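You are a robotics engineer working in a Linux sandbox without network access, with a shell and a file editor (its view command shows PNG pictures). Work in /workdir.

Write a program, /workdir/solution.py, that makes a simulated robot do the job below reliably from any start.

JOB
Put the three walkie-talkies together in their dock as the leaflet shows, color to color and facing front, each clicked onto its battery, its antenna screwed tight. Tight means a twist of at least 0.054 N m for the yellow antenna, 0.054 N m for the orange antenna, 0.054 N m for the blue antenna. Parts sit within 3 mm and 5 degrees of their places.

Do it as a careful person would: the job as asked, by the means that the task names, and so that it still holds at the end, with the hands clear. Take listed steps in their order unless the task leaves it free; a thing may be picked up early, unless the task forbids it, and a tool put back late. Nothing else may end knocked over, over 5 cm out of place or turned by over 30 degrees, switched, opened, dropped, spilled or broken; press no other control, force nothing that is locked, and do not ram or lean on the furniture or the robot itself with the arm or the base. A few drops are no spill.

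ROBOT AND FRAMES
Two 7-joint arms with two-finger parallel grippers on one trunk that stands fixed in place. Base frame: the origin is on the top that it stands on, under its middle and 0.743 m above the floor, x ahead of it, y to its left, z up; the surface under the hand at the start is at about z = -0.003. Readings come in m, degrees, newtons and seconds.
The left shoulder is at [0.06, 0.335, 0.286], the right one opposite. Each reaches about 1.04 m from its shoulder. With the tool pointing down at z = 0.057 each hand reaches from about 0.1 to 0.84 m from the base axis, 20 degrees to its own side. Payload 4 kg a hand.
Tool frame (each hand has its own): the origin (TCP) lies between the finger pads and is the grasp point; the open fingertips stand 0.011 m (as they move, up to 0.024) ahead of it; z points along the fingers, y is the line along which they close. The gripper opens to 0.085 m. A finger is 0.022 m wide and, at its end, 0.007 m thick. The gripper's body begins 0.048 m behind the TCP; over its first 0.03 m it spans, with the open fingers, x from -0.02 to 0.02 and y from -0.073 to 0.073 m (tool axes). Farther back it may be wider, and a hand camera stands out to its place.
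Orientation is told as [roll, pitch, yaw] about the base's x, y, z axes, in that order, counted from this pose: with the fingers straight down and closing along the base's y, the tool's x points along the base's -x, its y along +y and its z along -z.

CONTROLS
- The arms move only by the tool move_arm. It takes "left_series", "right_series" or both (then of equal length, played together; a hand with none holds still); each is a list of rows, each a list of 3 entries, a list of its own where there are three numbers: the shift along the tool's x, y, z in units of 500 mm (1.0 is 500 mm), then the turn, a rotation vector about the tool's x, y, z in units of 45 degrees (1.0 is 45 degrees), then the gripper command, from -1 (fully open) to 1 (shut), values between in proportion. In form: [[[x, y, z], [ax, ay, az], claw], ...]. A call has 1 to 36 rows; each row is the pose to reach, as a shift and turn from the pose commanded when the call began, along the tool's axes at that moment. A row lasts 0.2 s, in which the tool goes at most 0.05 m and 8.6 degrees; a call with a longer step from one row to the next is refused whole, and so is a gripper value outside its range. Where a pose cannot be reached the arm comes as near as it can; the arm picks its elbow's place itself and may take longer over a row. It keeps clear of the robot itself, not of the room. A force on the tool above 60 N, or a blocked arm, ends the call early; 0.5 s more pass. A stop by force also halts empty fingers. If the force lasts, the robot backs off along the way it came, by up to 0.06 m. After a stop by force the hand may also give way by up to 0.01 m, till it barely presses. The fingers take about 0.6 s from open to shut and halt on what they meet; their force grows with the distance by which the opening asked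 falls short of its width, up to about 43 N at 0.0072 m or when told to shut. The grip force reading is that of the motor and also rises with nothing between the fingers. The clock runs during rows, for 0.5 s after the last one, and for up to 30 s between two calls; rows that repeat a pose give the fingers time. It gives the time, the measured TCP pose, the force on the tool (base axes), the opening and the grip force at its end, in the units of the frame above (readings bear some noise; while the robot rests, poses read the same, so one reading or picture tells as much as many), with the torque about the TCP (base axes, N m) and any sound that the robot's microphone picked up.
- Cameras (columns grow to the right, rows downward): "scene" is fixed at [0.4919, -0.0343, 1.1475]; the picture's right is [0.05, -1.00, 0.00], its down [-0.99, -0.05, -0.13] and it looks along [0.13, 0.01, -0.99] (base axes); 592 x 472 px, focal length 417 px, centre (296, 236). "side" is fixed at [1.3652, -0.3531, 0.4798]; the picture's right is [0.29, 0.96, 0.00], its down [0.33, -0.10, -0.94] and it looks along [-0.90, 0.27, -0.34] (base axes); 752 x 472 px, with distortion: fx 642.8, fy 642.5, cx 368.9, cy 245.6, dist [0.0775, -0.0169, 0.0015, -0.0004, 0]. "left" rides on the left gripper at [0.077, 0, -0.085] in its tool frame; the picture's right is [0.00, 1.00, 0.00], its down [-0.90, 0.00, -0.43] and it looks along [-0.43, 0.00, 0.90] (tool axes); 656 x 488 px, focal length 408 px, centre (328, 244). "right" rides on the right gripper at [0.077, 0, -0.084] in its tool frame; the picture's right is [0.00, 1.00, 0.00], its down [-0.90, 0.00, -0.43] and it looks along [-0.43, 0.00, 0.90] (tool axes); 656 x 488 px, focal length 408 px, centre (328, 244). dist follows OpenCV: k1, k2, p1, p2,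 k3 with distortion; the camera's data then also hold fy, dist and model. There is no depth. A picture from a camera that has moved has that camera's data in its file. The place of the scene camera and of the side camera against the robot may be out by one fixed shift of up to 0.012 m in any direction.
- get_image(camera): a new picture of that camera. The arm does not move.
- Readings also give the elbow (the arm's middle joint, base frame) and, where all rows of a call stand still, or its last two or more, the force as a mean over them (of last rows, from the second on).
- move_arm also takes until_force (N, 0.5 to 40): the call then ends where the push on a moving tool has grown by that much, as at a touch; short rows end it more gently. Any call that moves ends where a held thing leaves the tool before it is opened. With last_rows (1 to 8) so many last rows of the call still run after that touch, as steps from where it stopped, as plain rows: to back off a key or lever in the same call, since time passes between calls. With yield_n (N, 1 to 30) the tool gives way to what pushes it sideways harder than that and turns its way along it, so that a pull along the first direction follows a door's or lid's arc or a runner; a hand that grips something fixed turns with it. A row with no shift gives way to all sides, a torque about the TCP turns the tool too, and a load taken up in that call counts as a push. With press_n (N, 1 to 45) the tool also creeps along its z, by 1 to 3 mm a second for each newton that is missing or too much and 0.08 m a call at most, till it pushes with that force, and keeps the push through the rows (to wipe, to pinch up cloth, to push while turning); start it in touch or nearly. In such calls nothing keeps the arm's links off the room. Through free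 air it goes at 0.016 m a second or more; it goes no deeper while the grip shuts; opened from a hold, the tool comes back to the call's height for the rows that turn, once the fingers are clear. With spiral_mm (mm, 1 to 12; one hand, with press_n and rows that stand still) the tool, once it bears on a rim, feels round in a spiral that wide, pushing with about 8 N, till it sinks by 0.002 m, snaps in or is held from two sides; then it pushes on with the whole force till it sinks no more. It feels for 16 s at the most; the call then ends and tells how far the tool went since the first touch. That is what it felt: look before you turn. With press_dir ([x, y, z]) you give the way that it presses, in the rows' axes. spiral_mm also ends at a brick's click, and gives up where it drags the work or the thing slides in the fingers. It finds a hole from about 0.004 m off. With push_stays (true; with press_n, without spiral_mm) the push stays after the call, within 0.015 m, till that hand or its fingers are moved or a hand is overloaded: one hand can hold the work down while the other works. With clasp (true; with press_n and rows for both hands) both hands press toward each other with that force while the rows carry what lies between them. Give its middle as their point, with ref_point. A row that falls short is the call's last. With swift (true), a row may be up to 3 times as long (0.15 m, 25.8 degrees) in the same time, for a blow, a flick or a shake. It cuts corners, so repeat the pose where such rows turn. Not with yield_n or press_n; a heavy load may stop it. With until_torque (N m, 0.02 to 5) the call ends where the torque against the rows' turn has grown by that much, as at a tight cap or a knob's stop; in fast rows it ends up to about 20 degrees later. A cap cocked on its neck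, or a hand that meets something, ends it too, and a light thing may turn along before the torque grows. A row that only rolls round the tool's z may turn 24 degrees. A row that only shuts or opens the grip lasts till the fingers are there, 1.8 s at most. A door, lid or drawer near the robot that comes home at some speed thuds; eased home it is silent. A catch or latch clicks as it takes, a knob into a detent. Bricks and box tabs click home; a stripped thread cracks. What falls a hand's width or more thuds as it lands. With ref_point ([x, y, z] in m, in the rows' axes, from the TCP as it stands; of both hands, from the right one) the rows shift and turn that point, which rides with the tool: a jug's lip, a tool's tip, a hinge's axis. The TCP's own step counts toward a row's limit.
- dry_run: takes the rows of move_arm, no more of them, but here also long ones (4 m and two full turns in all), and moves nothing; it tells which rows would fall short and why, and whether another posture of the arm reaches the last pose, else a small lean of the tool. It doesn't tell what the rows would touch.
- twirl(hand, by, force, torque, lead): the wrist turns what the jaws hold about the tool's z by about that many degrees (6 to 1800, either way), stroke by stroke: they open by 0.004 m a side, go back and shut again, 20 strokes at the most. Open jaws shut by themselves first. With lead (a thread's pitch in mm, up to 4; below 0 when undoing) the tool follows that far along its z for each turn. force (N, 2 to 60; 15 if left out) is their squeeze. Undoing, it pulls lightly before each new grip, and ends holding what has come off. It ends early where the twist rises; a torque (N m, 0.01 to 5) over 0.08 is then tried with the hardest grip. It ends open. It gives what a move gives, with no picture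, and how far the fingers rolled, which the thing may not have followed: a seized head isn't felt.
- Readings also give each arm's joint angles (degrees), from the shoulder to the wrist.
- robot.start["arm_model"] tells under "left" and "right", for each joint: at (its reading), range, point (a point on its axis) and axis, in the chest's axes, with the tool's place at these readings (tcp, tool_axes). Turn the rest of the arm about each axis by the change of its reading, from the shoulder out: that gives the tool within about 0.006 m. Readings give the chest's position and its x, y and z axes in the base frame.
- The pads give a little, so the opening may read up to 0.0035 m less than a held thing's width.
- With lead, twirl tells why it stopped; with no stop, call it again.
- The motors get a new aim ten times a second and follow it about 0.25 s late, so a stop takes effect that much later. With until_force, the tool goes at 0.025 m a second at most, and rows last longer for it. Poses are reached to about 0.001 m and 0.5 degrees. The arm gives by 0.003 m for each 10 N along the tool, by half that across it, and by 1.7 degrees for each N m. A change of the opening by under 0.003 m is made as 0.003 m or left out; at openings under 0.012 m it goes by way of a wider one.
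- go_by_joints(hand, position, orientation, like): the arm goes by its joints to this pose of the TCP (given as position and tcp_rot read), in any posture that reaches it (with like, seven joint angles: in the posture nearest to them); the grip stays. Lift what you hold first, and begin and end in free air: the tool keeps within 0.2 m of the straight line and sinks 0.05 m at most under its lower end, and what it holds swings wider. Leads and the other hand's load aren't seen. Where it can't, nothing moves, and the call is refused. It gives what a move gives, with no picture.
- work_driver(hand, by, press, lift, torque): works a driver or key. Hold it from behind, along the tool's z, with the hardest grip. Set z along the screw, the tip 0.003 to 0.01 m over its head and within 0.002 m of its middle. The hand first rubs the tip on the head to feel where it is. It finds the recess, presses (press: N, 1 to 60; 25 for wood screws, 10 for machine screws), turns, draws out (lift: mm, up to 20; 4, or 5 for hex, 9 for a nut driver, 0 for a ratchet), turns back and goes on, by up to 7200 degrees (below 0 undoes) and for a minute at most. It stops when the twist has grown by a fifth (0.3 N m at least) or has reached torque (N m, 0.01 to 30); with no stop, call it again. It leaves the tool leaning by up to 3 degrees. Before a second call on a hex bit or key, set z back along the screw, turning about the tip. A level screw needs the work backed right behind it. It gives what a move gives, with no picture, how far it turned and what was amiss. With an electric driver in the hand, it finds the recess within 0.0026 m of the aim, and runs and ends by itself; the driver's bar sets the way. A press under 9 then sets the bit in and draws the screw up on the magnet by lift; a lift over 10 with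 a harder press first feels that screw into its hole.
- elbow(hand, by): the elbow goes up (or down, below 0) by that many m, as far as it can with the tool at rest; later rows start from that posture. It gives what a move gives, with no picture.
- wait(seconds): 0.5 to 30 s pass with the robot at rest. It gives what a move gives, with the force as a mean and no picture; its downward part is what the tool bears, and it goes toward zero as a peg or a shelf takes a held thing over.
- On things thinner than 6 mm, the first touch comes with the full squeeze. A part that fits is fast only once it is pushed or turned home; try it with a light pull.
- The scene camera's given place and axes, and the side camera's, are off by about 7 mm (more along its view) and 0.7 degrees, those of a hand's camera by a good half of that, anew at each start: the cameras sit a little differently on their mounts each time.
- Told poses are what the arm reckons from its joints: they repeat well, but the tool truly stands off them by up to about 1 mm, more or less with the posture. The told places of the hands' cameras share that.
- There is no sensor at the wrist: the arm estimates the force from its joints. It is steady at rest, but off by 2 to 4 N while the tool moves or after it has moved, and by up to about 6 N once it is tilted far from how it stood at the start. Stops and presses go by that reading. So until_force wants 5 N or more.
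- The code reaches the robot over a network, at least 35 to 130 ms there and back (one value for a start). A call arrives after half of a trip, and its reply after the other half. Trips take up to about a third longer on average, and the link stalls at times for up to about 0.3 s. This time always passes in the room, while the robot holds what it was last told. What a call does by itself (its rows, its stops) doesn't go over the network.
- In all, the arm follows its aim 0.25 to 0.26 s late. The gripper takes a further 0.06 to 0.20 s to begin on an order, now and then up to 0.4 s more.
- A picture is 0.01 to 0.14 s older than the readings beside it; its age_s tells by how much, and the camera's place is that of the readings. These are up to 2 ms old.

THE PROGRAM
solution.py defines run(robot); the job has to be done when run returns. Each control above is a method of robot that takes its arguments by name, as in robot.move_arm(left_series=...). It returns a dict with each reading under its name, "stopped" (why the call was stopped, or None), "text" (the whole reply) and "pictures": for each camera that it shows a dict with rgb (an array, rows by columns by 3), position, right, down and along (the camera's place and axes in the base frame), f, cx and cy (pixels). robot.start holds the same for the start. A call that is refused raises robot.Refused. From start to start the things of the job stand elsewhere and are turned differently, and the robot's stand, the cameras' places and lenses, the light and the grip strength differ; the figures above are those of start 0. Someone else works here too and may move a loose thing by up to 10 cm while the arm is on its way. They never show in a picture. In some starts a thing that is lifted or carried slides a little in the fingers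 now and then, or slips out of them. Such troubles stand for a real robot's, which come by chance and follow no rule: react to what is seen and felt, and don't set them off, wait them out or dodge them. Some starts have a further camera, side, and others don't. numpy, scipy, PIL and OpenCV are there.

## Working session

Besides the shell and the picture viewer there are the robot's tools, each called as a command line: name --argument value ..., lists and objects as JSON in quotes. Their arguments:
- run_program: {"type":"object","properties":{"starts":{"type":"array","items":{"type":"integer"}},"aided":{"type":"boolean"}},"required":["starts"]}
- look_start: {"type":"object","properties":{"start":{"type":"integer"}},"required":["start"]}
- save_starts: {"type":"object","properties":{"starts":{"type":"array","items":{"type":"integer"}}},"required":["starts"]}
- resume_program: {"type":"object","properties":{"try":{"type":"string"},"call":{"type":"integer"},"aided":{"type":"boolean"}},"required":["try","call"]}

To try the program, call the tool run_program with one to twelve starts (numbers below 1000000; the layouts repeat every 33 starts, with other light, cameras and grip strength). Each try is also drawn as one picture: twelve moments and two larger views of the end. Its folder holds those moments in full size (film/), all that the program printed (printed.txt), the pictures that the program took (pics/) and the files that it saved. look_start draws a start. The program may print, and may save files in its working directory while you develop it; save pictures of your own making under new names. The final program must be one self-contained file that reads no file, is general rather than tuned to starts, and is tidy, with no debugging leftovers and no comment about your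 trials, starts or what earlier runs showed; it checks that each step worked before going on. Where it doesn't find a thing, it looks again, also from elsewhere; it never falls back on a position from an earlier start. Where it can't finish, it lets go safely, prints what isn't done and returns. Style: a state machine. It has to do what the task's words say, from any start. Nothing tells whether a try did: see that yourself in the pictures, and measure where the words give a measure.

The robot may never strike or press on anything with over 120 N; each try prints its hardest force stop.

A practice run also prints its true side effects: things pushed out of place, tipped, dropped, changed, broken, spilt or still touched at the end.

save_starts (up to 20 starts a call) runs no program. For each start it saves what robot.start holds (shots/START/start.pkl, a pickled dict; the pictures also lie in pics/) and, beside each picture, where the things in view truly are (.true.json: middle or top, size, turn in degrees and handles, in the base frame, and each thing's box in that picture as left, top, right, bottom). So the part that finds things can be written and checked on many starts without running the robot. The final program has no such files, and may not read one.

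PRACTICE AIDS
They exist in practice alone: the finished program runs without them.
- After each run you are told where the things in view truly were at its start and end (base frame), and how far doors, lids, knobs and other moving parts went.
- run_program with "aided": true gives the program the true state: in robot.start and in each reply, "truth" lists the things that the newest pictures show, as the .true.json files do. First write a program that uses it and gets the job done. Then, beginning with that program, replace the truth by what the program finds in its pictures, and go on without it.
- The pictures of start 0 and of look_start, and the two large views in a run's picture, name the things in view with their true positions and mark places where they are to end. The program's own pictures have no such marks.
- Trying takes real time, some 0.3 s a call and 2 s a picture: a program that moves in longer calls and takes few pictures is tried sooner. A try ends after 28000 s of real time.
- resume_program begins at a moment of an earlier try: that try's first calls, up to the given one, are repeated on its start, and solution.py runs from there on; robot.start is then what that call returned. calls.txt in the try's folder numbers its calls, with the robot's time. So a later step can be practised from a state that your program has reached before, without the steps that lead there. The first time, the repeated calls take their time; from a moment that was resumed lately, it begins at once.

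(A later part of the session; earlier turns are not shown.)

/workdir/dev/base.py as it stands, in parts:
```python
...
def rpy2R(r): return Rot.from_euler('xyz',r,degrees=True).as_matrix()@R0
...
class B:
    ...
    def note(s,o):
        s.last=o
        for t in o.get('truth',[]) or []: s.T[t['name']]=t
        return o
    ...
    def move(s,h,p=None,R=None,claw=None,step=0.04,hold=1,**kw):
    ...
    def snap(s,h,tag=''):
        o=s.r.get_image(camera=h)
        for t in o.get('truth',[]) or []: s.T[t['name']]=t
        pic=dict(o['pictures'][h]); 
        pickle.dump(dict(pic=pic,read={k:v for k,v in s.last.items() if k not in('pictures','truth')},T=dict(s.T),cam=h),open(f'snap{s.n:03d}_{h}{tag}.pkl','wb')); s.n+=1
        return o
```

```bash
cd /workdir/runs/004_start0; ls . pics film | head -120; head -c 6500 printed.txt | cut -c1-900; cat calls.txt | cut -c1-200 | head -20
```

```text
.:
calls.txt
film
film.png
pics
printed.txt
snap000_left.pkl
snap001_left.pkl
snap002_left.pkl
snap003_left.pkl
snap004_left.pkl
snap005_right.pkl
snap006_right.pkl
snap007_right.pkl
snap008_right.pkl
snap009_right.pkl
snap010_right.pkl
snap011_right.pkl
snap012_right.pkl
snap013_right.pkl
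snap014_right.pkl
snap015_right.pkl
solution.py

film:
00_0s.png
01_6s.png
02_6s.png
03_11s.png
04_16s.png
05_16s.png
06_23s.png
07_23s.png
08_28s.png
09_34s.png
10_34s.png
11_38s.png

pics:
000_left.json
000_left.png
000_right.json
000_right.png
000_scene.json
000_scene.png
000_side.json
000_side.png
002_left.json
002_left.png
007_left.json
007_left.png
010_left.json
010_left.png
012_left.json
012_left.png
015_left.json
015_left.png
019_right.json
019_right.png
021_right.json
021_right.png
023_right.json
023_right.png
026_right.json
026_right.png
028_right.json
028_right.png
030_right.json
030_right.png
033_right.json
033_right.png
035_right.json
035_right.png
038_right.json
038_right.png
040_right.json
040_right.png
042_right.json
042_right.png
['Refused', 'start']
[{'name': 'yellow battery', 'centre': [0.6, -0.092, 0.034], 'size': [0.054, 0.032, 0.066], 'yaw': 133.0, 'tilt': 0, 'foot_top_z': [0.001, 0.067]}, {'name': 'orange battery', 'centre': [0.537, -0.149, 0.034], 'size': [0.054, 0.032, 0.066], 'yaw': 133.0, 'tilt': 0, 'foot_top_z': [0.001, 0.067]}, {'name': 'blue battery', 'centre': [0.673, -0.061, 0.034], 'size': [0.054, 0.032, 0.066], 'yaw': -50.0, 'tilt': 0, 'foot_top_z': [0.001, 0.067]}, {'name': 'yellow walkie-talkie', 'centre': [0.199, 0.109, 0.017], 'size': [0.054, 0.032, 0.092], 'yaw': -125.0, 'tilt': 90, 'foot_top_z': [0.001, 0.033]}, {'name': 'yellow antenna', 'centre': [0.716, -0.093, 0.039], 'size': [0.015, 0.015, 0.075], 'yaw': 133.0, 'tilt': 0, 'foot_top_z': [0.001, 0.076]}, {'name': 'orange walkie-talkie', 'centre': [0.201, 0.208, 0.017], 'size': [0.054, 0.032, 0.092], 'yaw': 60.0, 'tilt': 90, 'foot_top_z': [0.001, 0.033]}, {'n
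0.8802428245544434 time_s: 1.6
left_position: [0.3297, 0.25, 0.2997]
left_tcp_rot: [-0.1, -0.1, 0.0]
left_contact_force: [-0.2, 1.2, 2.0]
left_moment: [-0.24, 0.03, -0.08]
left_opening: 0.0853
left_grip_force: 0.1
left_joint angles: [-22.8, -1.9, -37.2, 109.5, -1.3, 72.0, 166.0]
left_elbow: [0.0411, 0.3289, 0.7058]
right_position: [0.4637, -0.2832, 0.3367]
right_tcp_rot: [0.0, 0.0, 0.0]
right_contact_force: [-0.1, 0.0, -0.4]
right_moment: [0.02, -0.07, -0.02]
right_opening: 0.0853
right_grip_force: 0.0
right_joint angles: [-40.6, 31.4, -78.8, 84.3, 30.8, 89.0, 143.0]
right_elbow: [0.2158, -0.477, 0.6478]
left joints allow a turn about the tool's z of: [10.0, -340.0]
chest position: [0.0, 0.0001, 0.2858]
chest axes: [[1.0, 0.0001, 0.0], [-0.0001, 1.0, 0.0], [0.0, 0.0, 1.0]] ['stopped', 'text', 'time_s', 'left_position', 'left_tcp_rot', 'left_contact_force', 'left_moment', 'left_opening', 'left_grip_force', 'left_joint angles', 'left_elbow', 'right_position', 'right_tcp_rot', 'right_contact_force', 'right_moment', 'right_opening', 'right_grip_force', 'right_joint angles', 'right_elbow', "left joints allow a turn about the tool's z of", 'chest position', 'chest axes', 'truth', 'pictures'] [] <class 'dict'>
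0.5587904453277588 taken ['stopped', 'text', 'taken', 'truth', 'pictures']
{'stopped': None, 'text': 'left hand would fall short: row 1 (row 1: joint 4 at its end (1 is at the shoulder); short by 0.364 m and 0.0 degrees; no clear posture reaches the last pose from here)', 'left hand would fall short': 'row 1 (row 1: joint 4 at its end (1 is at the shoulder); short by 0.364 m and 0.0 degrees; no clear posture reaches the last pose from here)', 'truth': [{'name': 'yellow battery', 'centre': [0.6, -0.092, 0.034], 'size': [0.054, 0.032, 0.066], 'yaw': 133.0, 'tilt': 0, 'foot_top_z': [0.001, 0.067]}, {'name': 'orange battery', 'centre': [0.537, -0.149, 0.034], 'size': [0.054, 0.032, 0.066], 'yaw': 133.0, 'tilt': 0, 'foot_top_z': [0.001, 0.067]}, {'name': 'blue battery', 'centre': [0.673, -0.061, 0.034], 'size': [0.054, 0.032, 0.066], 'yaw': -50.0, 'tilt': 0, 'foot_top_z': [0.001, 0.067]}, {'name': 'yellow walkie-talkie', 'centre': [0.199, 0.109, 0.017], 'size': [0.0
{'stopped': None, 'text': 'every row is in reach', 'every row is in reach': '', 'truth': [{'name': 'yellow battery', 'centre': [0.6, -0.092, 0.034], 'size': [0.054, 0.032, 0.066], 'yaw': 133.0, 'tilt': 0, 'foot_top_z': [0.001, 0.067]}, {'name': 'orange battery', 'centre': [0.537, -0.149, 0.034], 'size': [0.054, 0.032, 0.066], 'yaw': 133.0, 'tilt': 0, 'foot_top_z': [0.001, 0.067]}, {'name': 'blue battery', 'centre': [0.673, -0.061, 0.034], 'size': [0.054, 0.032, 0.066], 'yaw': -50.0, 'tilt': 0, 'foot_top_z': [0.001, 0.067]}, {'name': 'yellow walkie-talkie', 'centre': [0.199, 0.109, 0.017], 'size': [0.054, 0.032, 0.092], 'yaw': -125.0, 'tilt': 90, 'foot_top_z': [0.001, 0.033]}, {'name': 'yellow antenna', 'centre': [0.716, -0.093, 0.039], 'size': [0.015, 0.015, 0.075], 'yaw': 133.0, 'tilt': 0, 'foot_top_z': [0.001, 0.076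]}, {'name': 'orange walkie-talkie', 'centre': [0.201, 0.208, 0.017], '
1 1.6 s move_arm
2 1.8 s get_image
3 1.9 s dry_run
4 2.1 s dry_run
5 2.2 s dry_run
6 3.8 s move_arm
7 4.0 s get_image
8 5.5 s move_arm
9 5.7 s get_image
10 8.1 s move_arm
11 8.2 s get_image
12 10.7 s move_arm
13 10.8 s get_image
14 13.9 s move_arm
15 15.9 s move_arm
16 16.0 s get_image
17 18.1 s move_arm
18 18.2 s get_image
19 19.6 s move_arm
20 19.8 s get_image
```

```bash
cd /workdir; cat > dev/mont.py <<'E'
import sys
from PIL import Image, ImageDraw
def mont(fs,out='/workdir/dev/m.png',cols=3,scale=1.0):
    ims=[Image.open(f).convert('RGB') if isinstance(f,str) else Image.fromarray(f) for f in fs]
    w=max(i.width for i in ims);h=max(i.height for i in ims);rows=-(-len(ims)//cols)
    W=Image.new('RGB',(w*min(cols,len(ims)),h*rows))
    for k,i in enumerate(ims):
        W.paste(i,(w*(k%cols),h*(k//cols)))
        if isinstance(fs[k],str): ImageDraw.Draw(W).text((w*(k%cols)+3,h*(k//cols)+3),fs[k].split('/')[-1],fill=(255,0,255))
    if scale!=1: W=W.resize((int(W.width*scale),int(W.height*scale)),Image.LANCZOS)
    W.save(out)
if __name__=='__main__':
    mont(sys.argv[3:],cols=int(sys.argv[1]),scale=float(sys.argv[2]))
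E
cd runs/004_start0/pics; python3 /workdir/dev/mont.py 3 1 007_left.png 010_left.png 012_left.png 021_right.png 023_right.png 030_right.png 035_right.png 040_right.png 042_right.png
```

```text
(no output)
```

View /workdir/dev/m.png

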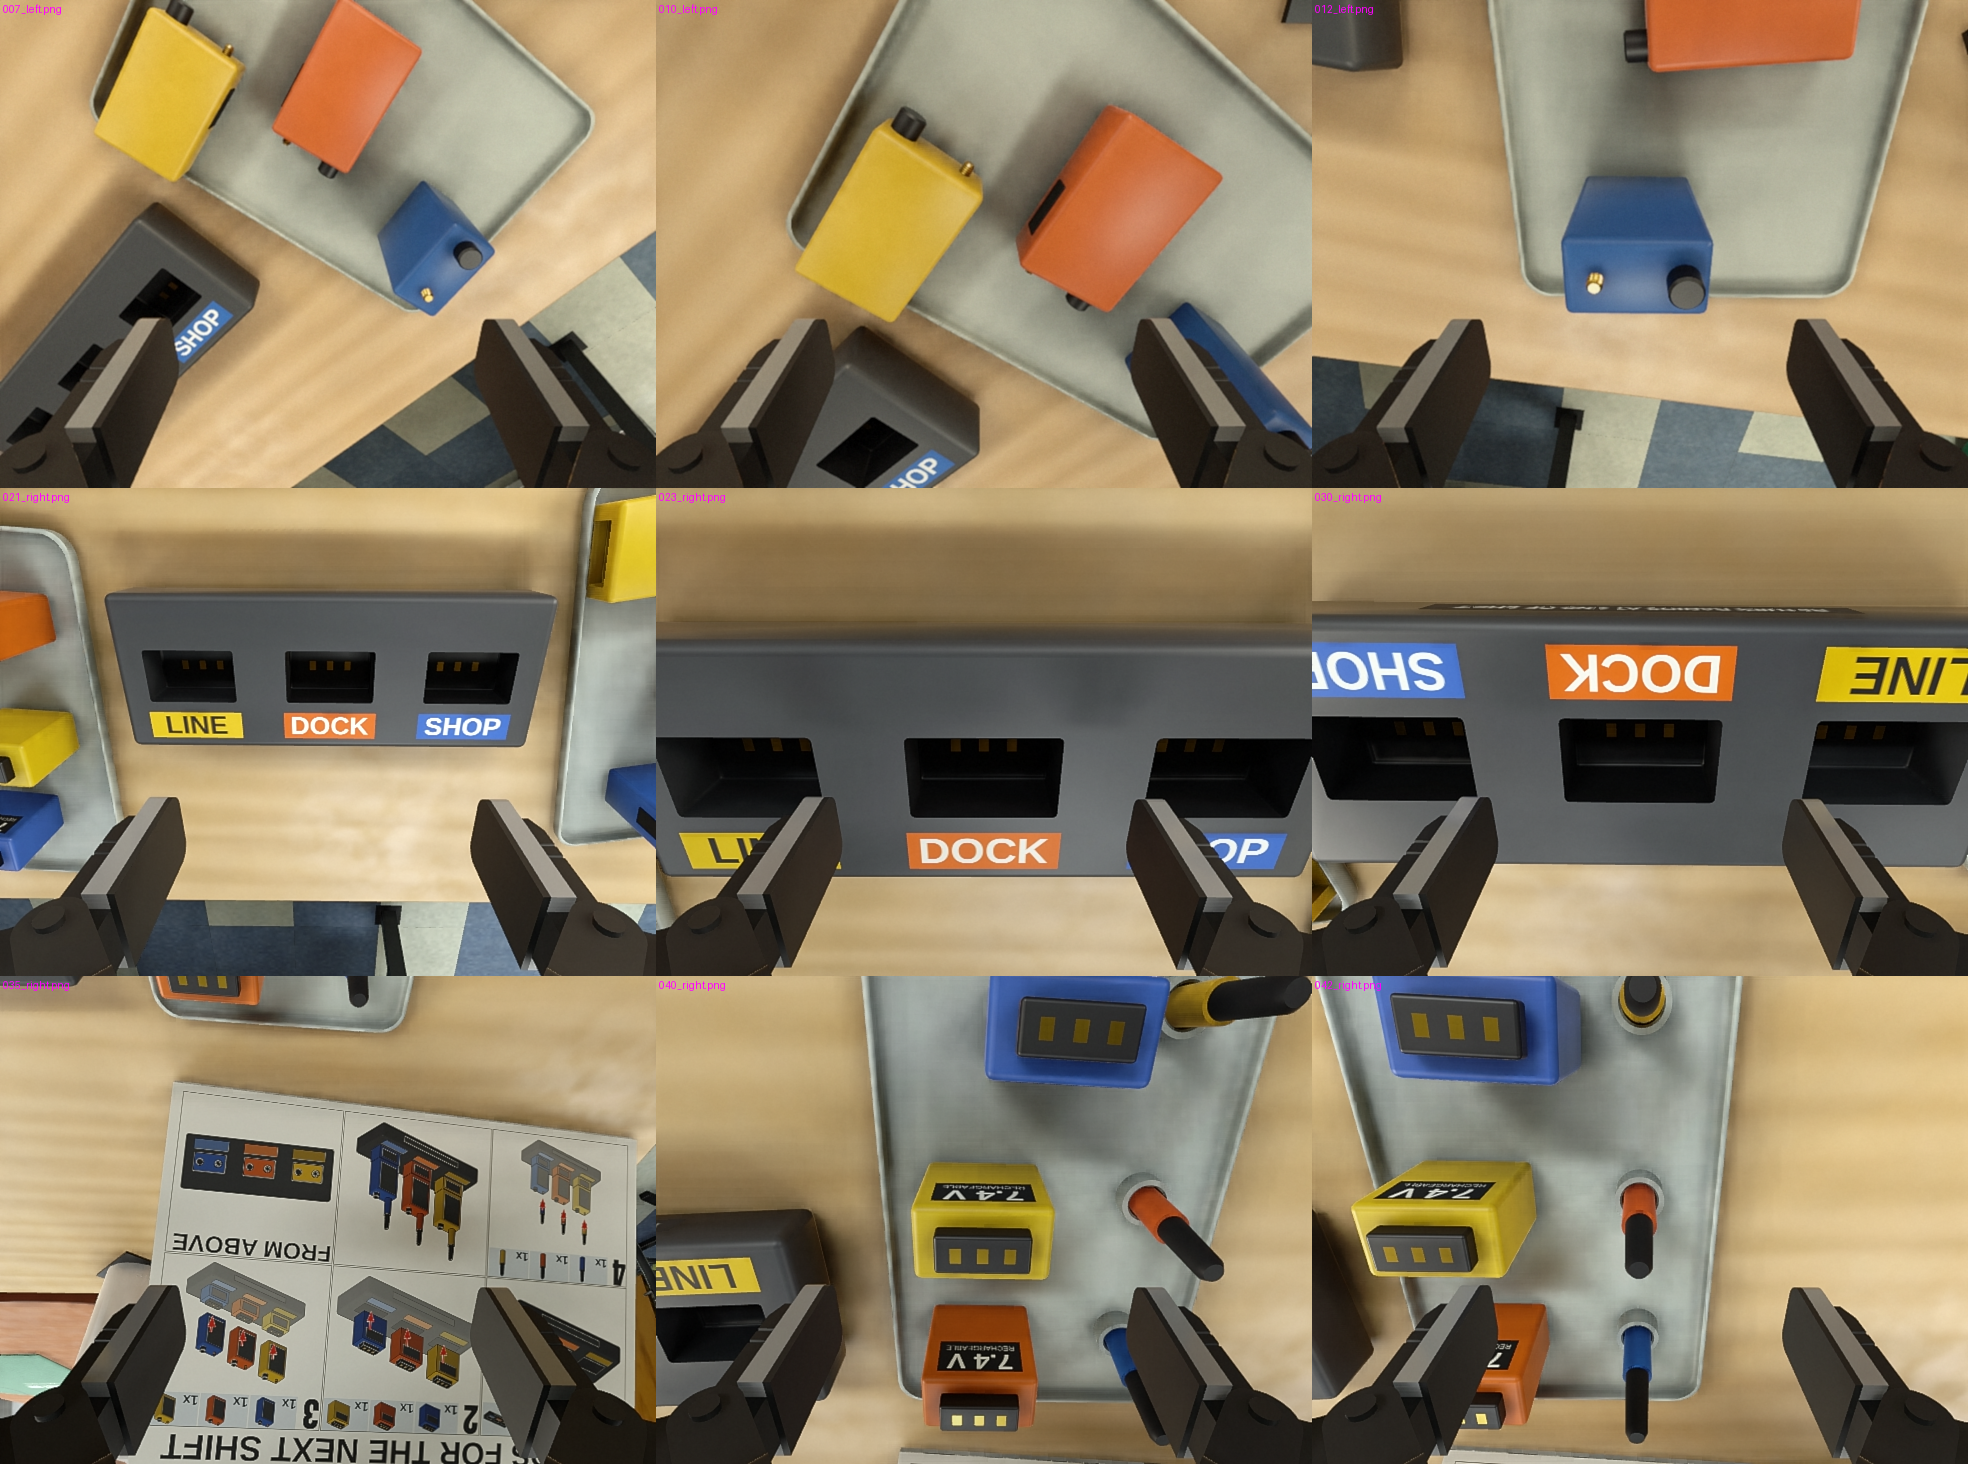

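```bash
cd /workdir; python3 - <<'E'
from PIL import Image
a=Image.open('runs/004_start0/pics/035_right.png').rotate(180).crop((0,0,520,400)).resize((1300,1000),Image.LANCZOS); a.save('dev/m.png')
E
```

```text
(no output)
```

View /workdir/dev/m.png

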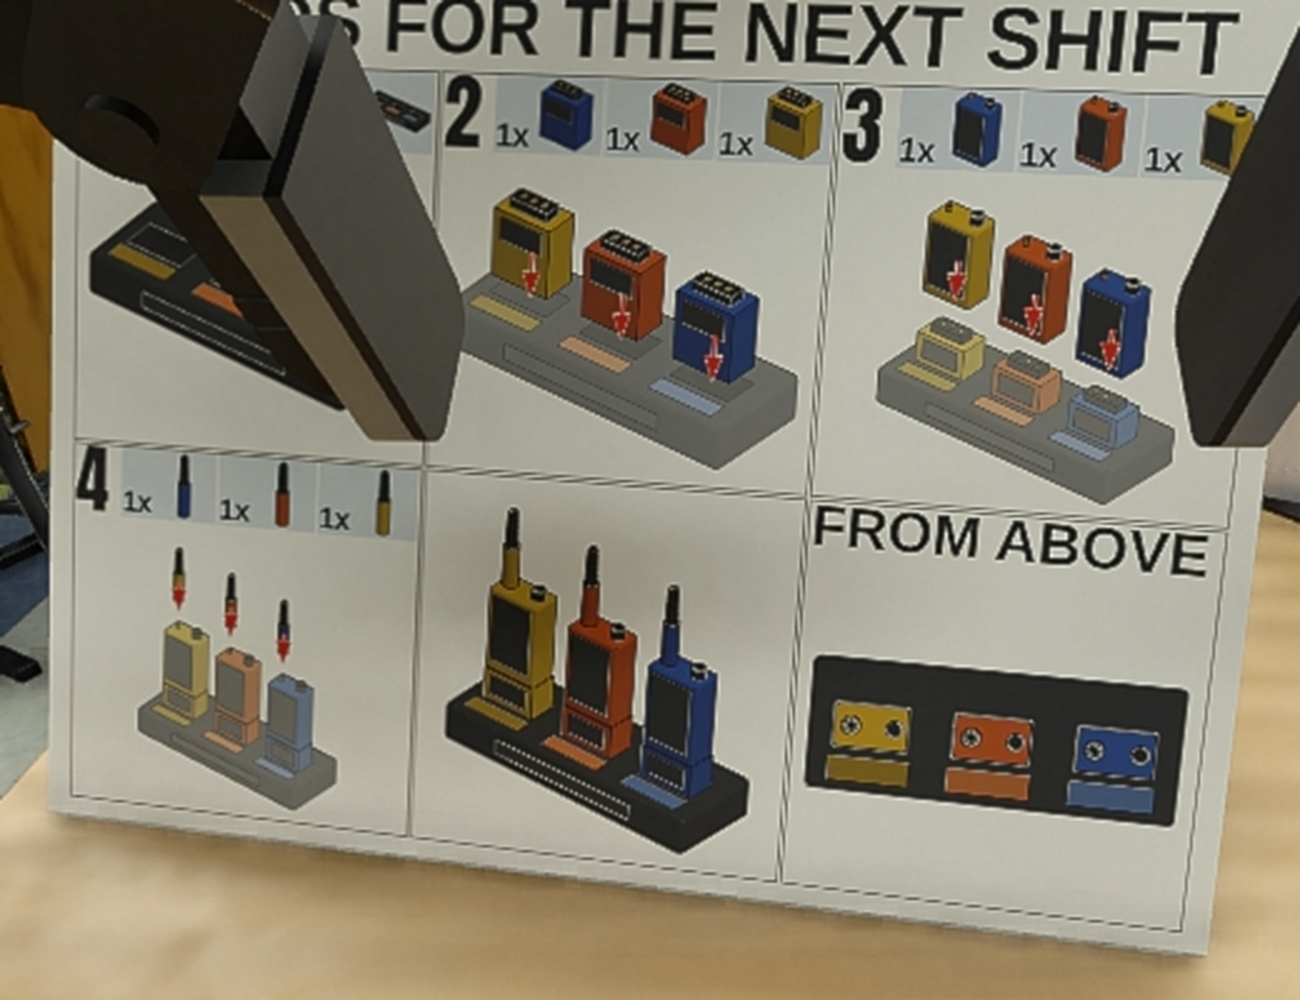

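```bash
cd /workdir; cat > dev/ortho.py <<'E'
import numpy as np, cv2, pickle
def proj(pic,P):
    d=np.asarray(P)-pic['position']; z=d@pic['along']
    return np.stack([pic['cx']+pic['f']*(d@pic['right'])/z,pic['cy']+pic['f']*(d@pic['down'])/z],-1)
def ortho(pic,c,yaw,z,w,h,res=0.00025,grid=0.01):
    xs=np.arange(-w/2,w/2,res); ys=np.arange(h/2,-h/2,-res); X,Y=np.meshgrid(xs,ys); a=np.radians(yaw)
    P=np.stack([c[0]+X*np.cos(a)-Y*np.sin(a),c[1]+X*np.sin(a)+Y*np.cos(a),0*X+z],-1)
    uv=(proj(pic,P)-0.5).astype(np.float32); im=cv2.remap(pic['rgb'],uv[...,0],uv[...,1],cv2.INTER_CUBIC)
    for gx in np.arange(-30,31)*grid:
        for gy in np.arange(-30,31)*grid:
            cv2.circle(im,(int(round((gx+w/2)/res)),int(round((h/2-gy)/res))),1 if (gx or gy) else 3,(0,255,0),-1)
    return im
E
python3 - <<'E'
import sys; sys.path.insert(0,'dev')
from ortho import *; from mont import mont; import glob
S=[pickle.load(open(f,'rb'))['pic'] for f in sorted(glob.glob('runs/004_start0/snap*.pkl'))]
a=[ortho(S[i],[.402,.023],136,.039,.3,.11) for i in (6,9)]
b=np.hstack([ortho(S[3],[.287,.266],146,.083,.075,.06),ortho(S[3],[.287,.266],146,.093,.075,.06),ortho(S[14],[.6,-.092],133,.067,.075,.06),ortho(S[14],[.6,-.092],133,.061,.075,.06)])
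from PIL import Image
Image.fromarray(np.vstack(a+[b])).save('dev/m.png')
E
```

```text
(no output)
```

View /workdir/dev/m.png

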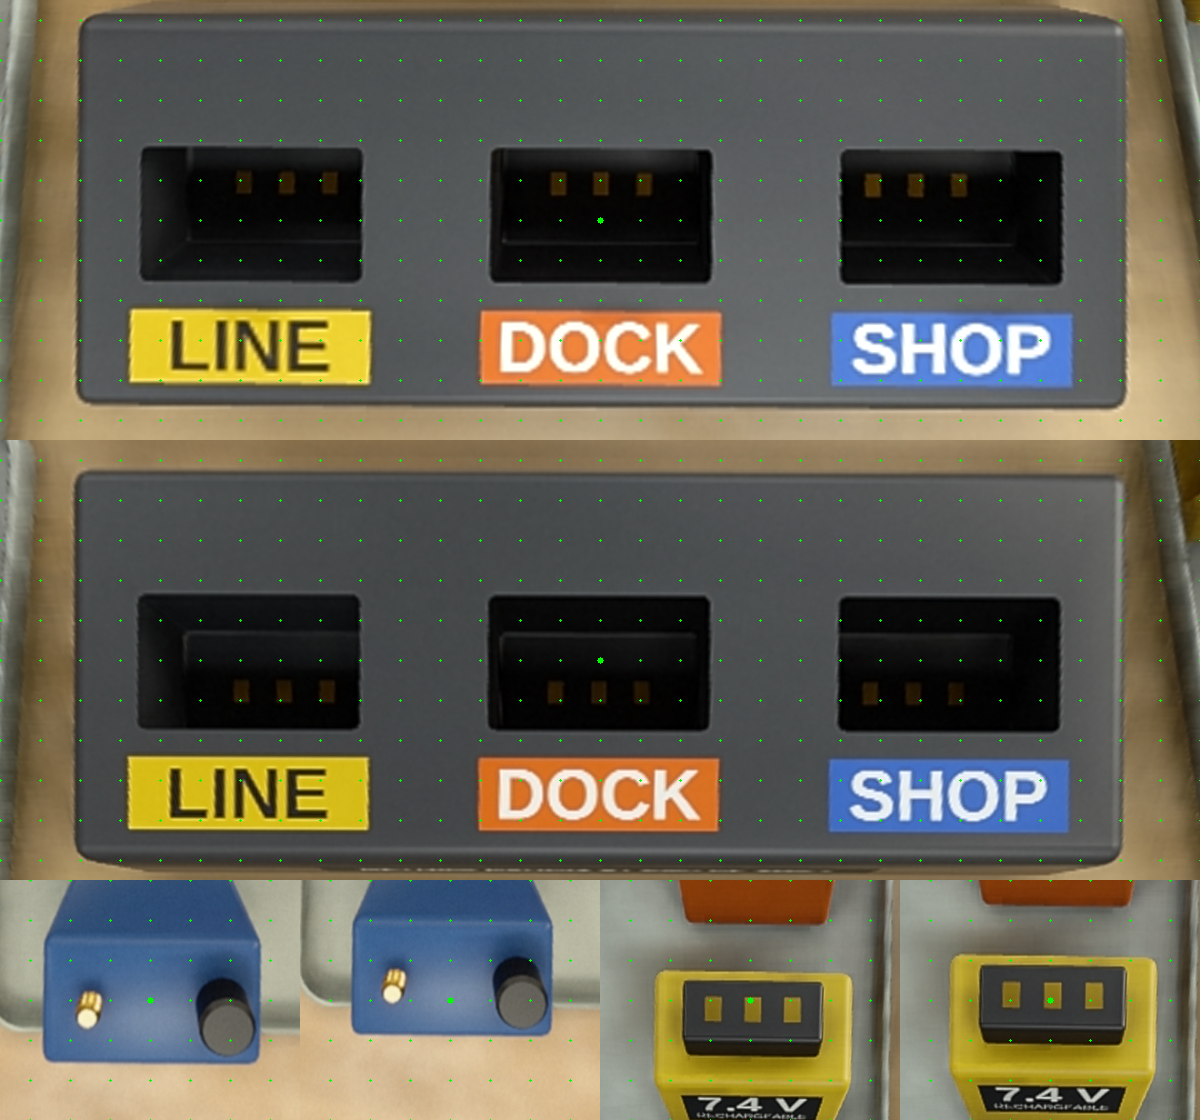

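```bash
cd /workdir; cat >> dev/base.py <<'E'
def show(tag,o,h):
    extra={k:v for k,v in o.items() if not k.startswith(('left','right','chest','truth','pictures','text','time_s','stopped'))}
    print(tag,'t',o['time_s'],'stop',o['stopped'],o[h+'_position'],o[h+'_tcp_rot'],'F',o[h+'_contact_force'],'M',o[h+'_moment'],'op',o[h+'_opening'],o[h+'_grip_force'],extra)
def cl(w): return float(np.clip(1-2*w/0.085,-1,1))
E
cat dev/base.py > solution.py; cat >> solution.py <<'E'
def run(robot):
    b=B(robot)
    def mv(tag,h,p=None,yaw=None,**kw):
        o=b.move(h,p,None if yaw is None else rpy2R([0,0,yaw]),**kw); show(tag,o,h); return o
    def tr(n): print('   ',b.T[n])
    a=np.radians(136); ex=np.array([np.cos(a),np.sin(a)]); pk=np.array([.402,.023])+0.088*ex
    mv('park','left',[0.35,0.45,0.3],56)
    h='right'
    mv('up',h,[0.6,-0.1,0.33],-50)
    mv('over',h,[0.673,-0.061,0.11],-50,claw=cl(0.055)); b.snap(h)
    mv('down',h,[0.673,-0.061,0.061],-50)
    mv('shut',h,claw=1,hold=3); b.snap(h)
    mv('lift',h,[0.673,-0.061,0.18],-50); b.snap(h); tr('blue battery')
    mv('carry',h,[0.5,0,0.18],-140)
    mv('carry',h,[*pk,0.14],-224)
    mv('over',h,[*pk,0.108],-224)
    mv('over',h,[*pk,0.105],-224); b.snap(h); tr('blue battery')
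    o=mv('in',h,[*pk,0.055],-224,until_force=8,step=0.004); b.snap(h); tr('blue battery')
    if o[h+'_position'][2]>0.085:
        o=b.note(robot.move_arm(right_series=[[[0,0,0],[0,0,0],1]]*10,press_n=12,spiral_mm=4)); show('spiral',o,h); b.snap(h); tr('blue battery')
    mv('open',h,claw=cl(0.05),hold=3)
    mv('up',h,[*pk,0.12],-224); b.snap(h); tr('blue battery')
    mv('away',h,[0.591,-0.208,0.2],-137)
    h='left'
    mv('over',h,[0.287,0.266,0.14],146,claw=cl(0.055)); b.snap(h)
    mv('down',h,[0.287,0.266,0.075],146)
    mv('shut',h,claw=1,hold=3); b.snap(h)
    mv('lift',h,[0.287,0.266,0.18],146); b.snap(h); tr('blue walkie-talkie')
    mv('carry',h,[*pk,0.18],136)
    mv('over',h,[*pk,0.165],136); b.snap(h); tr('blue walkie-talkie')
    o=mv('in',h,[*pk,0.12],136,until_force=8,step=0.004); b.snap(h); tr('blue walkie-talkie')
    o=b.note(robot.move_arm(left_series=[[[0,0,0],[0,0,0],1]]*10,press_n=35,spiral_mm=4)); show('spiral',o,h); b.snap(h); tr('blue walkie-talkie')
    mv('open',h,claw=cl(0.05),hold=3)
    mv('up',h,[*pk,0.2],136); b.snap(h); tr('blue walkie-talkie'); tr('blue battery')
    mv('park','left',[0.35,0.45,0.3],56)
    h='right'
    mv('over',h,[0.591,-0.208,0.12],-137,claw=cl(0.035)); b.snap(h)
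    mv('down',h,[0.591,-0.208,0.06],-137)
    mv('shut',h,claw=1,hold=3); b.snap(h)
    mv('lift',h,[0.591,-0.208,0.24],-137); b.snap(h); tr('blue antenna')
    st=pk-0.014*ex
    mv('carry',h,[*st,0.25],-134)
    mv('over',h,[*st,0.23],-134); b.snap(h); tr('blue antenna')
    o=mv('in',h,[*st,0.19],-134,until_force=6,step=0.004); b.snap(h); tr('blue antenna')
    o=b.note(robot.move_arm(right_series=[[[0,0,0],[0,0,0],1]]*10,press_n=8,spiral_mm=3)); show('spiral',o,h); b.snap(h); tr('blue antenna')
    for i in range(3):
        o=b.note(robot.twirl(hand=h,by=720,lead=1.0,torque=0.075,force=30)); show('twirl',o,h); b.snap(h); tr('blue antenna')
        if o['stopped']: break
    mv('up',h,[*st,0.27],-134,claw=cl(0.04)); b.snap(h)
E
```

```text
(no output)
```

run_program --starts '[0]' --aided true

```text
start 0: the program ran to its end; ended at 194 s after 58 calls; force stops 0; side effects: none; picture: runs/005_start0/film.png
truly, at the start (base frame, m): yellow battery middle [0.6, -0.092, 0.034], turned 133.0 degrees; orange battery middle [0.537, -0.149, 0.034], turned 133.0 degrees; blue battery middle [0.673, -0.061, 0.034], turned -50.0 degrees; yellow walkie-talkie middle [0.199, 0.109, 0.017], turned -125.0 degrees; yellow antenna middle [0.716, -0.093, 0.039], turned 133.0 degrees; orange walkie-talkie middle [0.201, 0.208, 0.017], turned 60.0 degrees; orange antenna middle [0.654, -0.15, 0.039], turned 133.0 degrees; blue walkie-talkie middle [0.287, 0.266, 0.047], turned 146.0 degrees; blue antenna middle [0.591, -0.208, 0.039], turned 133.0 degrees; walkie-talkie dock middle [0.402, 0.023, 0.018], turned 136.0 degrees; walkie-talkie leaflet middle [0.471, -0.409, 0.13], turned 128.0 degrees; walkie-talkie tray middle [0.214, 0.213, 0.003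], turned 146.0 degrees; battery tray middle [0.623, -0.117, 0.005], turned 133.0 degrees
truly, at the end (base frame, m): yellow battery middle [0.6, -0.092, 0.034], turned 133.0 degrees; orange battery middle [0.537, -0.149, 0.034], turned 133.0 degrees; blue battery middle [0.339, 0.083, 0.044], turned 136.0 degrees; yellow walkie-talkie middle [0.199, 0.109, 0.017], turned -125.0 degrees; yellow antenna middle [0.716, -0.093, 0.039], turned 133.0 degrees; orange walkie-talkie middle [0.201, 0.208, 0.017], turned 60.0 degrees; orange antenna middle [0.654, -0.15, 0.039], turned 133.0 degrees; blue walkie-talkie middle [0.339, 0.083, 0.116], turned 137.0 degrees; blue antenna middle [0.35, 0.073, 0.19], turned 137.0 degrees; walkie-talkie dock middle [0.402, 0.023, 0.018], turned 136.0 degrees; walkie-talkie tray middle [0.215, 0.213, 0.003], turned 146.0 degrees; battery tray middle [0.623, -0.117, 0.005], turned 133.0 degrees
n t 71.2 stop None [0.5906, -0.2084, 0.0595] [0.1, 0.0, -137.0] F [-0.7, -1.2, -1.4] M [0.2, -0.18, 0.01] op 0.0352 0.0 {}
shut t 73.0 stop None [0.591, -0.2084, 0.06] [0.1, 0.0, -137.0] F [-0.4, -1.2, -1.1] M [0.17, -0.2, -0.05] op 0.0147 42.9 {}
lift t 75.2 stop None [0.5909, -0.2081, 0.2404] [-0.1, -0.1, -137.0] F [0.0, -0.6, -1.5] M [0.37, -0.19, -0.15] op 0.0147 42.6 {}
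    {'name': 'blue antenna', 'centre': [0.591, -0.208, 0.219], 'size': [0.015, 0.015, 0.075], 'yaw': 133.0, 'tilt': 1, 'foot_top_z': [0.181, 0.257]}
carry t 78.1 stop None [0.3487, 0.0737, 0.2503] [-0.3, 0.4, -134.2] F [1.8, -1.0, -0.6] M [0.45, 0.05, -0.09] op 0.0147 42.4 {}
over t 79.2 stop None [0.3489, 0.0746, 0.2299] [0.1, -0.2, -133.8] F [1.5, -0.3, -2.4] M [0.2, 0.18, -0.09] op 0.0147 43.1 {}
    {'name': 'blue antenna', 'centre': [0.349, 0.075, 0.209], 'size': [0.015, 0.015, 0.075], 'yaw': 136.0, 'tilt': 1, 'foot_top_z': [0.171, 0.246]}
in t 81.1 stop stopped in row 6 (right hand): the force on the tool changed by as much as was asked; the commanded pose now lies on the row's line, as far along as the tool got [0.3496, 0.0743, 0.2147] [0.0, -0.1, -133.8] F [-0.8, -0.6, -0.4] M [0.33, -0.21, 0.05] op 0.0147 42.3 {}
    {'name': 'blue antenna', 'centre': [0.35, 0.074, 0.193], 'size': [0.015, 0.015, 0.075], 'yaw': 136.0, 'tilt': 1, 'foot_top_z': [0.156, 0.231]}
spiral t 98.6 stop None [0.3508, 0.0772, 0.2145] [0.3, -0.1, -133.1] F [1.2, -4.3, 7.2] M [0.11, -0.26, -0.27] op 0.0147 42.9 {'the right tool went since the first touch': [0.001, 0.0028, -0.0003]}
    {'name': 'blue antenna', 'centre': [0.351, 0.077, 0.193], 'size': [0.015, 0.015, 0.075], 'yaw': 136.0, 'tilt': 1, 'foot_top_z': [0.156, 0.231]}
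twirl t 149.2 stop None [0.3485, 0.0761, 0.2128] [-0.2, 0.2, 45.6] F [0.1, -0.7, -1.0] M [0.18, -0.05, -0.13] op 0.0225 0.0 {'fingers rolled': 720.0, 'strokes': 5}
    {'name': 'blue antenna', 'centre': [0.349, 0.074, 0.191], 'size': [0.015, 0.015, 0.075], 'yaw': 139.0, 'tilt': 0, 'foot_top_z': [0.154, 0.229]}
twirl t 189.2 stop the twist at the wrist rose to the torque asked for [0.3484, 0.0739, 0.2114] [-0.5, 0.4, 101.4] F [0.8, 0.4, -0.6] M [0.35, 0.09, -0.09] op 0.0225 0.0 {'fingers rolled': 332.0, 'strokes': 4}
    {'name': 'blue antenna', 'centre': [0.35, 0.073, 0.19], 'size': [0.015, 0.015, 0.075], 'yaw': 137.0, 'tilt': 0, 'foot_top_z': [0.153, 0.228]}
up t 193.4 stop None [0.3486, 0.0742, 0.2695] [-0.1, 0.0, -133.8] F [-0.7, -0.1, -2.4] M [0.29, -0.33, -0.19] op 0.0405 0.0 {}
```

```bash
cd /workdir/runs/005_start0; head -42 printed.txt | sed "s/'size': [^]]*\], //; s/'name': //" | cut -c1-330; ls pics/*.png | tr '\n' ' '; python3 /workdir/dev/mont.py 5 0.6 $(ls pics/*.png | tail -n +5 | head -20)
```

```text
park t 2.8 stop None [0.3496, 0.4501, 0.2995] [-0.2, 0.1, 56.0] F [-1.3, 2.6, 1.2] M [-0.3, -0.27, 0.11] op 0.0853 0.2 {}
up t 5.8 stop None [0.6009, -0.101, 0.3311] [0.1, 0.0, -50.0] F [1.1, -1.3, -2.0] M [0.17, 0.08, -0.05] op 0.0853 0.1 {}
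over t 7.8 stop None [0.6722, -0.0609, 0.1088] [0.0, 0.0, -50.0] F [-0.4, -2.6, -1.6] M [0.39, -0.21, 0.06] op 0.0553 0.2 {}
down t 9.9 stop None [0.6727, -0.0603, 0.0618] [0.1, 0.0, -50.0] F [0.6, -2.1, -0.5] M [0.62, -0.09, -0.29] op 0.0553 0.0 {}
shut t 11.8 stop None [0.6732, -0.0604, 0.0615] [0.1, 0.0, -50.0] F [0.6, -2.0, -0.4] M [0.56, -0.1, -0.06] op 0.032 43.1 {}
lift t 13.3 stop None [0.6729, -0.0604, 0.1802] [0.0, 0.0, -50.0] F [0.3, -1.4, -1.7] M [0.38, -0.12, -0.05] op 0.032 42.5 {}
    {'blue battery', 'centre': [0.673, -0.061, 0.153], 'yaw': -50.0, 'tilt': 0, 'foot_top_z': [0.12, 0.186]}
carry t 16.7 stop None [0.5, -0.0003, 0.1803] [0.1, -0.2, -140.0] F [1.4, -1.5, -1.2] M [0.31, 0.15, -0.21] op 0.032 42.8 {}
carry t 19.7 stop None [0.3389, 0.0845, 0.1402] [-0.1, -0.2, 136.0] F [2.4, -1.1, -1.0] M [0.29, 0.36, 0.01] op 0.032 43.0 {}
over t 20.8 stop None [0.3389, 0.0844, 0.1077] [0.2, 0.1, 136.1] F [1.2, -2.3, -1.1] M [0.37, 0.07, -0.07] op 0.032 42.3 {}
over t 21.8 stop None [0.3391, 0.0836, 0.105] [0.2, 0.1, 136.1] F [1.9, -1.5, -0.3] M [0.37, 0.15, -0.01] op 0.032 42.3 {}
    {'blue battery', 'centre': [0.339, 0.084, 0.074], 'yaw': 136.0, 'tilt': 0, 'foot_top_z': [0.041, 0.108]}
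in t 24.6 stop stopped in row 10 (right hand): the force on the tool changed by as much as was asked; the commanded pose now lies on the row's line, as far along as the tool got [0.3389, 0.084, 0.0746] [-0.1, -0.1, 136.0] F [1.7, -1.5, 1.8] M [0.35, 0.21, 0.03] op 0.032 43.0 {}
    {'blue battery', 'centre': [0.339, 0.084, 0.044], 'yaw': 136.0, 'tilt': 0, 'foot_top_z': [0.011, 0.077]}
open t 26.8 stop None [0.339, 0.084, 0.0746] [-0.1, -0.1, 136.0] F [1.8, -1.0, 1.2] M [0.37, 0.17, 0.02] op 0.05 0.1 {}
up t 28.0 stop None [0.3379, 0.0841, 0.1206] [-0.1, -0.1, 136.0] F [1.6, 0.0, -2.3] M [0.22, 0.23, -0.12] op 0.05 0.1 {}
    {'blue battery', 'centre': [0.339, 0.084, 0.044], 'yaw': 136.0, 'tilt': 0, 'foot_top_z': [0.011, 0.077]}
away t 31.2 stop None [0.5898, -0.2091, 0.2002] [0.1, 0.2, -137.5] F [0.1, -0.8, -0.9] M [0.34, -0.1, -0.23] op 0.05 0.1 {}
over t 34.5 stop None [0.2865, 0.2657, 0.1399] [0.0, 0.1, 146.0] F [-0.1, 2.0, 1.5] M [-0.28, 0.13, 0.12] op 0.0553 0.0 {}
down t 36.0 stop None [0.2871, 0.2662, 0.075] [0.0, 0.0, 145.9] F [0.1, 0.6, 0.5] M [-0.21, 0.19, 0.09] op 0.0553 0.1 {}
shut t 37.8 stop None [0.2872, 0.2662, 0.075] [-0.1, 0.0, 145.9] F [0.1, 0.5, 0.5] M [-0.19, 0.19, 0.1] op 0.032 42.9 {}
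lift t 39.4 stop None [0.2876, 0.2662, 0.1799] [0.0, 0.0, 145.9] F [0.1, 1.3, -0.3] M [-0.28, 0.05, 0.16] op 0.032 42.4 {}
    {'blue walkie-talkie', 'centre': [0.288, 0.266, 0.145], 'yaw': 146.0, 'tilt': 0, 'foot_top_z': [0.099, 0.191]}
carry t 41.4 stop None [0.3393, 0.0843, 0.18] [0.3, 0.0, 136.3] F [-0.1, 0.9, -1.0] M [-0.2, 0.1, 0.07] op 0.032 42.2 {}
over t 42.4 stop None [0.339, 0.0839, 0.1651] [-0.4, 0.0, 135.8] F [-1.4, 0.7, -0.4] M [-0.23, -0.23, 0.19] op 0.032 42.8 {}
    {'blue walkie-talkie', 'centre': [0.339, 0.084, 0.13], 'yaw': 136.0, 'tilt': 0, 'foot_top_z': [0.084, 0.176]}
in t 44.3 stop stopped in row 6 (left hand): the force on the tool changed by as much as was asked; the commanded pose now lies on the row's line, as far along as the tool got [0.3385, 0.0841, 0.1512] [-0.4, 0.1, 135.9] F [-0.8, 1.1, 1.4] M [-0.21, 0.05, 0.06] op 0.032 42.3 {}
    {'blue walkie-talkie', 'centre': [0.339, 0.084, 0.116], 'yaw': 136.0, 'tilt': 0, 'foot_top_z': [0.07, 0.163]}
spiral t 61.5 stop None [0.338, 0.0839, 0.1513] [0.1, 0.4, 134.9] F [0.3, -0.4, 6.1] M [-0.17, -0.29, 0.05] op 0.032 42.4 {'the left tool went since the first touch': [-0.0009, 0.0002, 0.0]}
    {'blue walkie-talkie', 'centre': [0.338, 0.084, 0.116], 'yaw': 135.0, 'tilt': 0, 'foot_top_z': [0.07, 0.163]}
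open t 63.7 stop None [0.3379, 0.0839, 0.1513] [0.0, 0.4, 134.9] F [-1.5, 0.9, 0.3] M [-0.14, -0.2, 0.02] op 0.05 0.1 {}
up t 64.9 stop None [0.3369, 0.0853, 0.1961] [0.0, -0.4, 137.0] F [-0.5, 1.5, -0.1] M [-0.36, 0.05, 0.03] op 0.05 0.1 {}
    {'blue walkie-talkie', 'centre': [0.338, 0.084, 0.116], 'yaw': 135.0, 'tilt': 0, 'foot_top_z': [0.07, 0.162]}
    {'blue battery', 'centre': [0.338, 0.084, 0.044], 'yaw': 135.0, 'tilt': 0, 'foot_top_z': [0.011, 0.077]}
park t 68.4 stop None [0.3494, 0.4503, 0.3002] [0.1, 0.1, 55.9] F [0.7, -0.3, 0.0] M [-0.03, 0.12, 0.09] op 0.05 0.1 {}
over t 69.8 stop None [0.591, -0.2074, 0.1199] [0.1, 0.0, -137.0] F [0.6, -0.3, -0.4] M [0.14, -0.11, 0.06] op 0.0352 0.1 {}
down t 71.2 stop None [0.5906, -0.2084, 0.0595] [0.1, 0.0, -137.0] F [-0.7, -1.2, -1.4] M [0.2, -0.18, 0.01] op 0.0352 0.0 {}
shut t 73.0 stop None [0.591, -0.2084, 0.06] [0.1, 0.0, -137.0] F [-0.4, -1.2, -1.1] M [0.17, -0.2, -0.05] op 0.0147 42.9 {}
lift t 75.2 stop None [0.5909, -0.2081, 0.2404] [-0.1, -0.1, -137.0] F [0.0, -0.6, -1.5] M [0.37, -0.19, -0.15] op 0.0147 42.6 {}
    {'blue antenna', 'centre': [0.591, -0.208, 0.219], 'yaw': 133.0, 'tilt': 1, 'foot_top_z': [0.181, 0.257]}
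carry t 78.1 stop None [0.3487, 0.0737, 0.2503] [-0.3, 0.4, -134.2] F [1.8, -1.0, -0.6] M [0.45, 0.05, -0.09] op 0.0147 42.4 {}
over t 79.2 stop None [0.3489, 0.0746, 0.2299] [0.1, -0.2, -133.8] F [1.5, -0.3, -2.4] M [0.2, 0.18, -0.09] op 0.0147 43.1 {}
pics/000_left.png pics/000_right.png pics/000_scene.png pics/000_side.png pics/005_right.png pics/009_right.png pics/011_right.png pics/017_right.png pics/019_right.png pics/023_right.png pics/027_left.png pics/031_left.png pics/033_left.png pics/036_left.png pics/039_left.png pics/042_left.png pics/045_left.png pics/049_right.png pics/052_right.png pics/055_right.png pics/058_right.png pics/061_right.png pics/064_right.png pics/067_right.png pics/070_right.png pics/072_right.png 
```

View /workdir/dev/m.png

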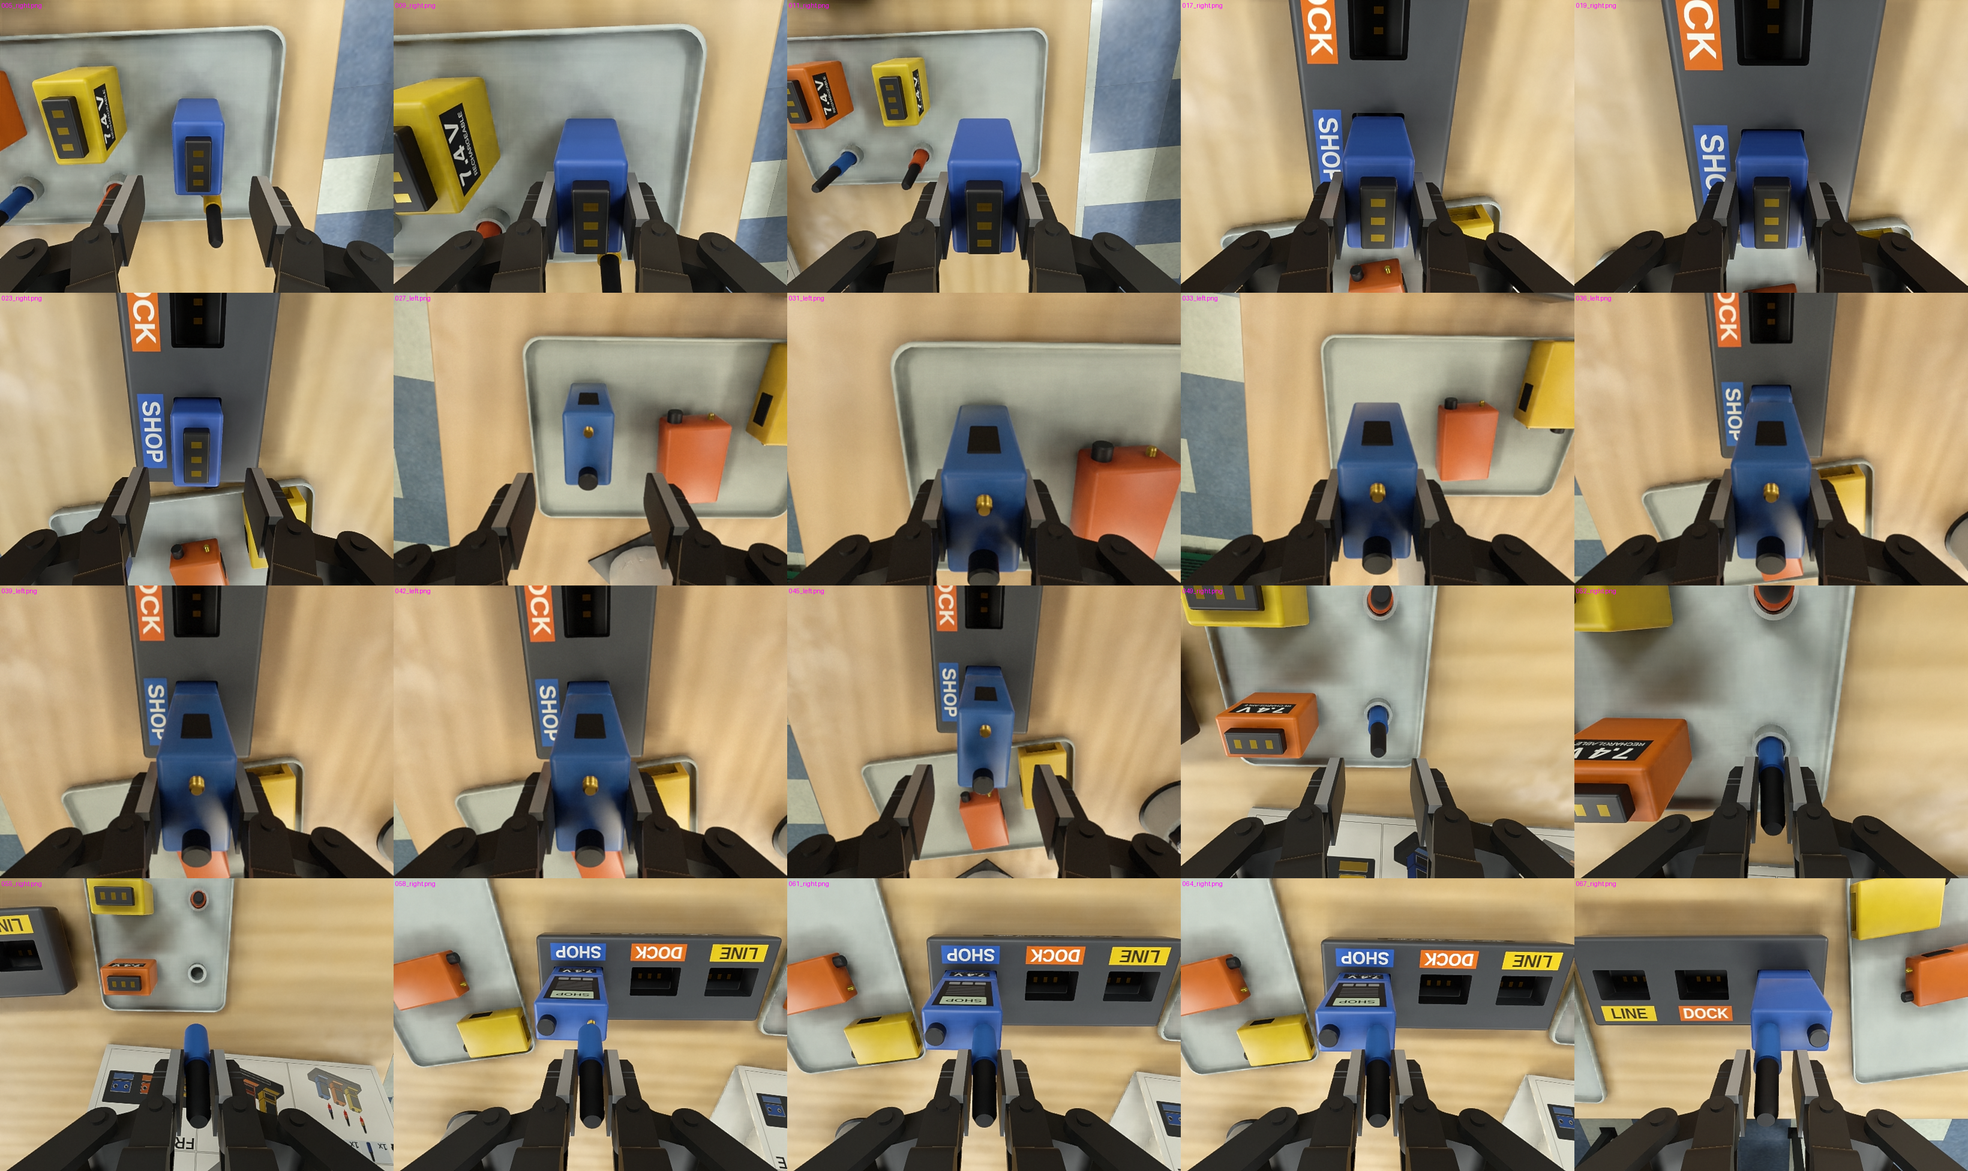

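```bash
cd /workdir; sed -n 28,36p runs/005_start0/calls.txt; cat dev/base.py > solution.py; cat >> solution.py <<'E'
def run(robot):
    b=B(robot); h='left'
    print(robot.start['text'])
    def tr(n): print('   ',b.T[n])
    for f in (8,14,20,26,32,38,44):
        o=b.note(robot.move_arm(left_series=[[[0,0,0],[0,0,0],1]]*8,press_n=f)); show('press%d'%f,o,h); b.snap(h); tr('blue walkie-talkie')
        if 'click' in o['text']: print(o['text'])
E
```

```text
28 41.4 s move_arm
29 42.4 s move_arm
30 42.5 s get_image
31 44.3 s move_arm
32 44.4 s get_image
33 61.5 s move_arm
34 61.6 s get_image
35 63.7 s move_arm
36 64.9 s move_arm
```

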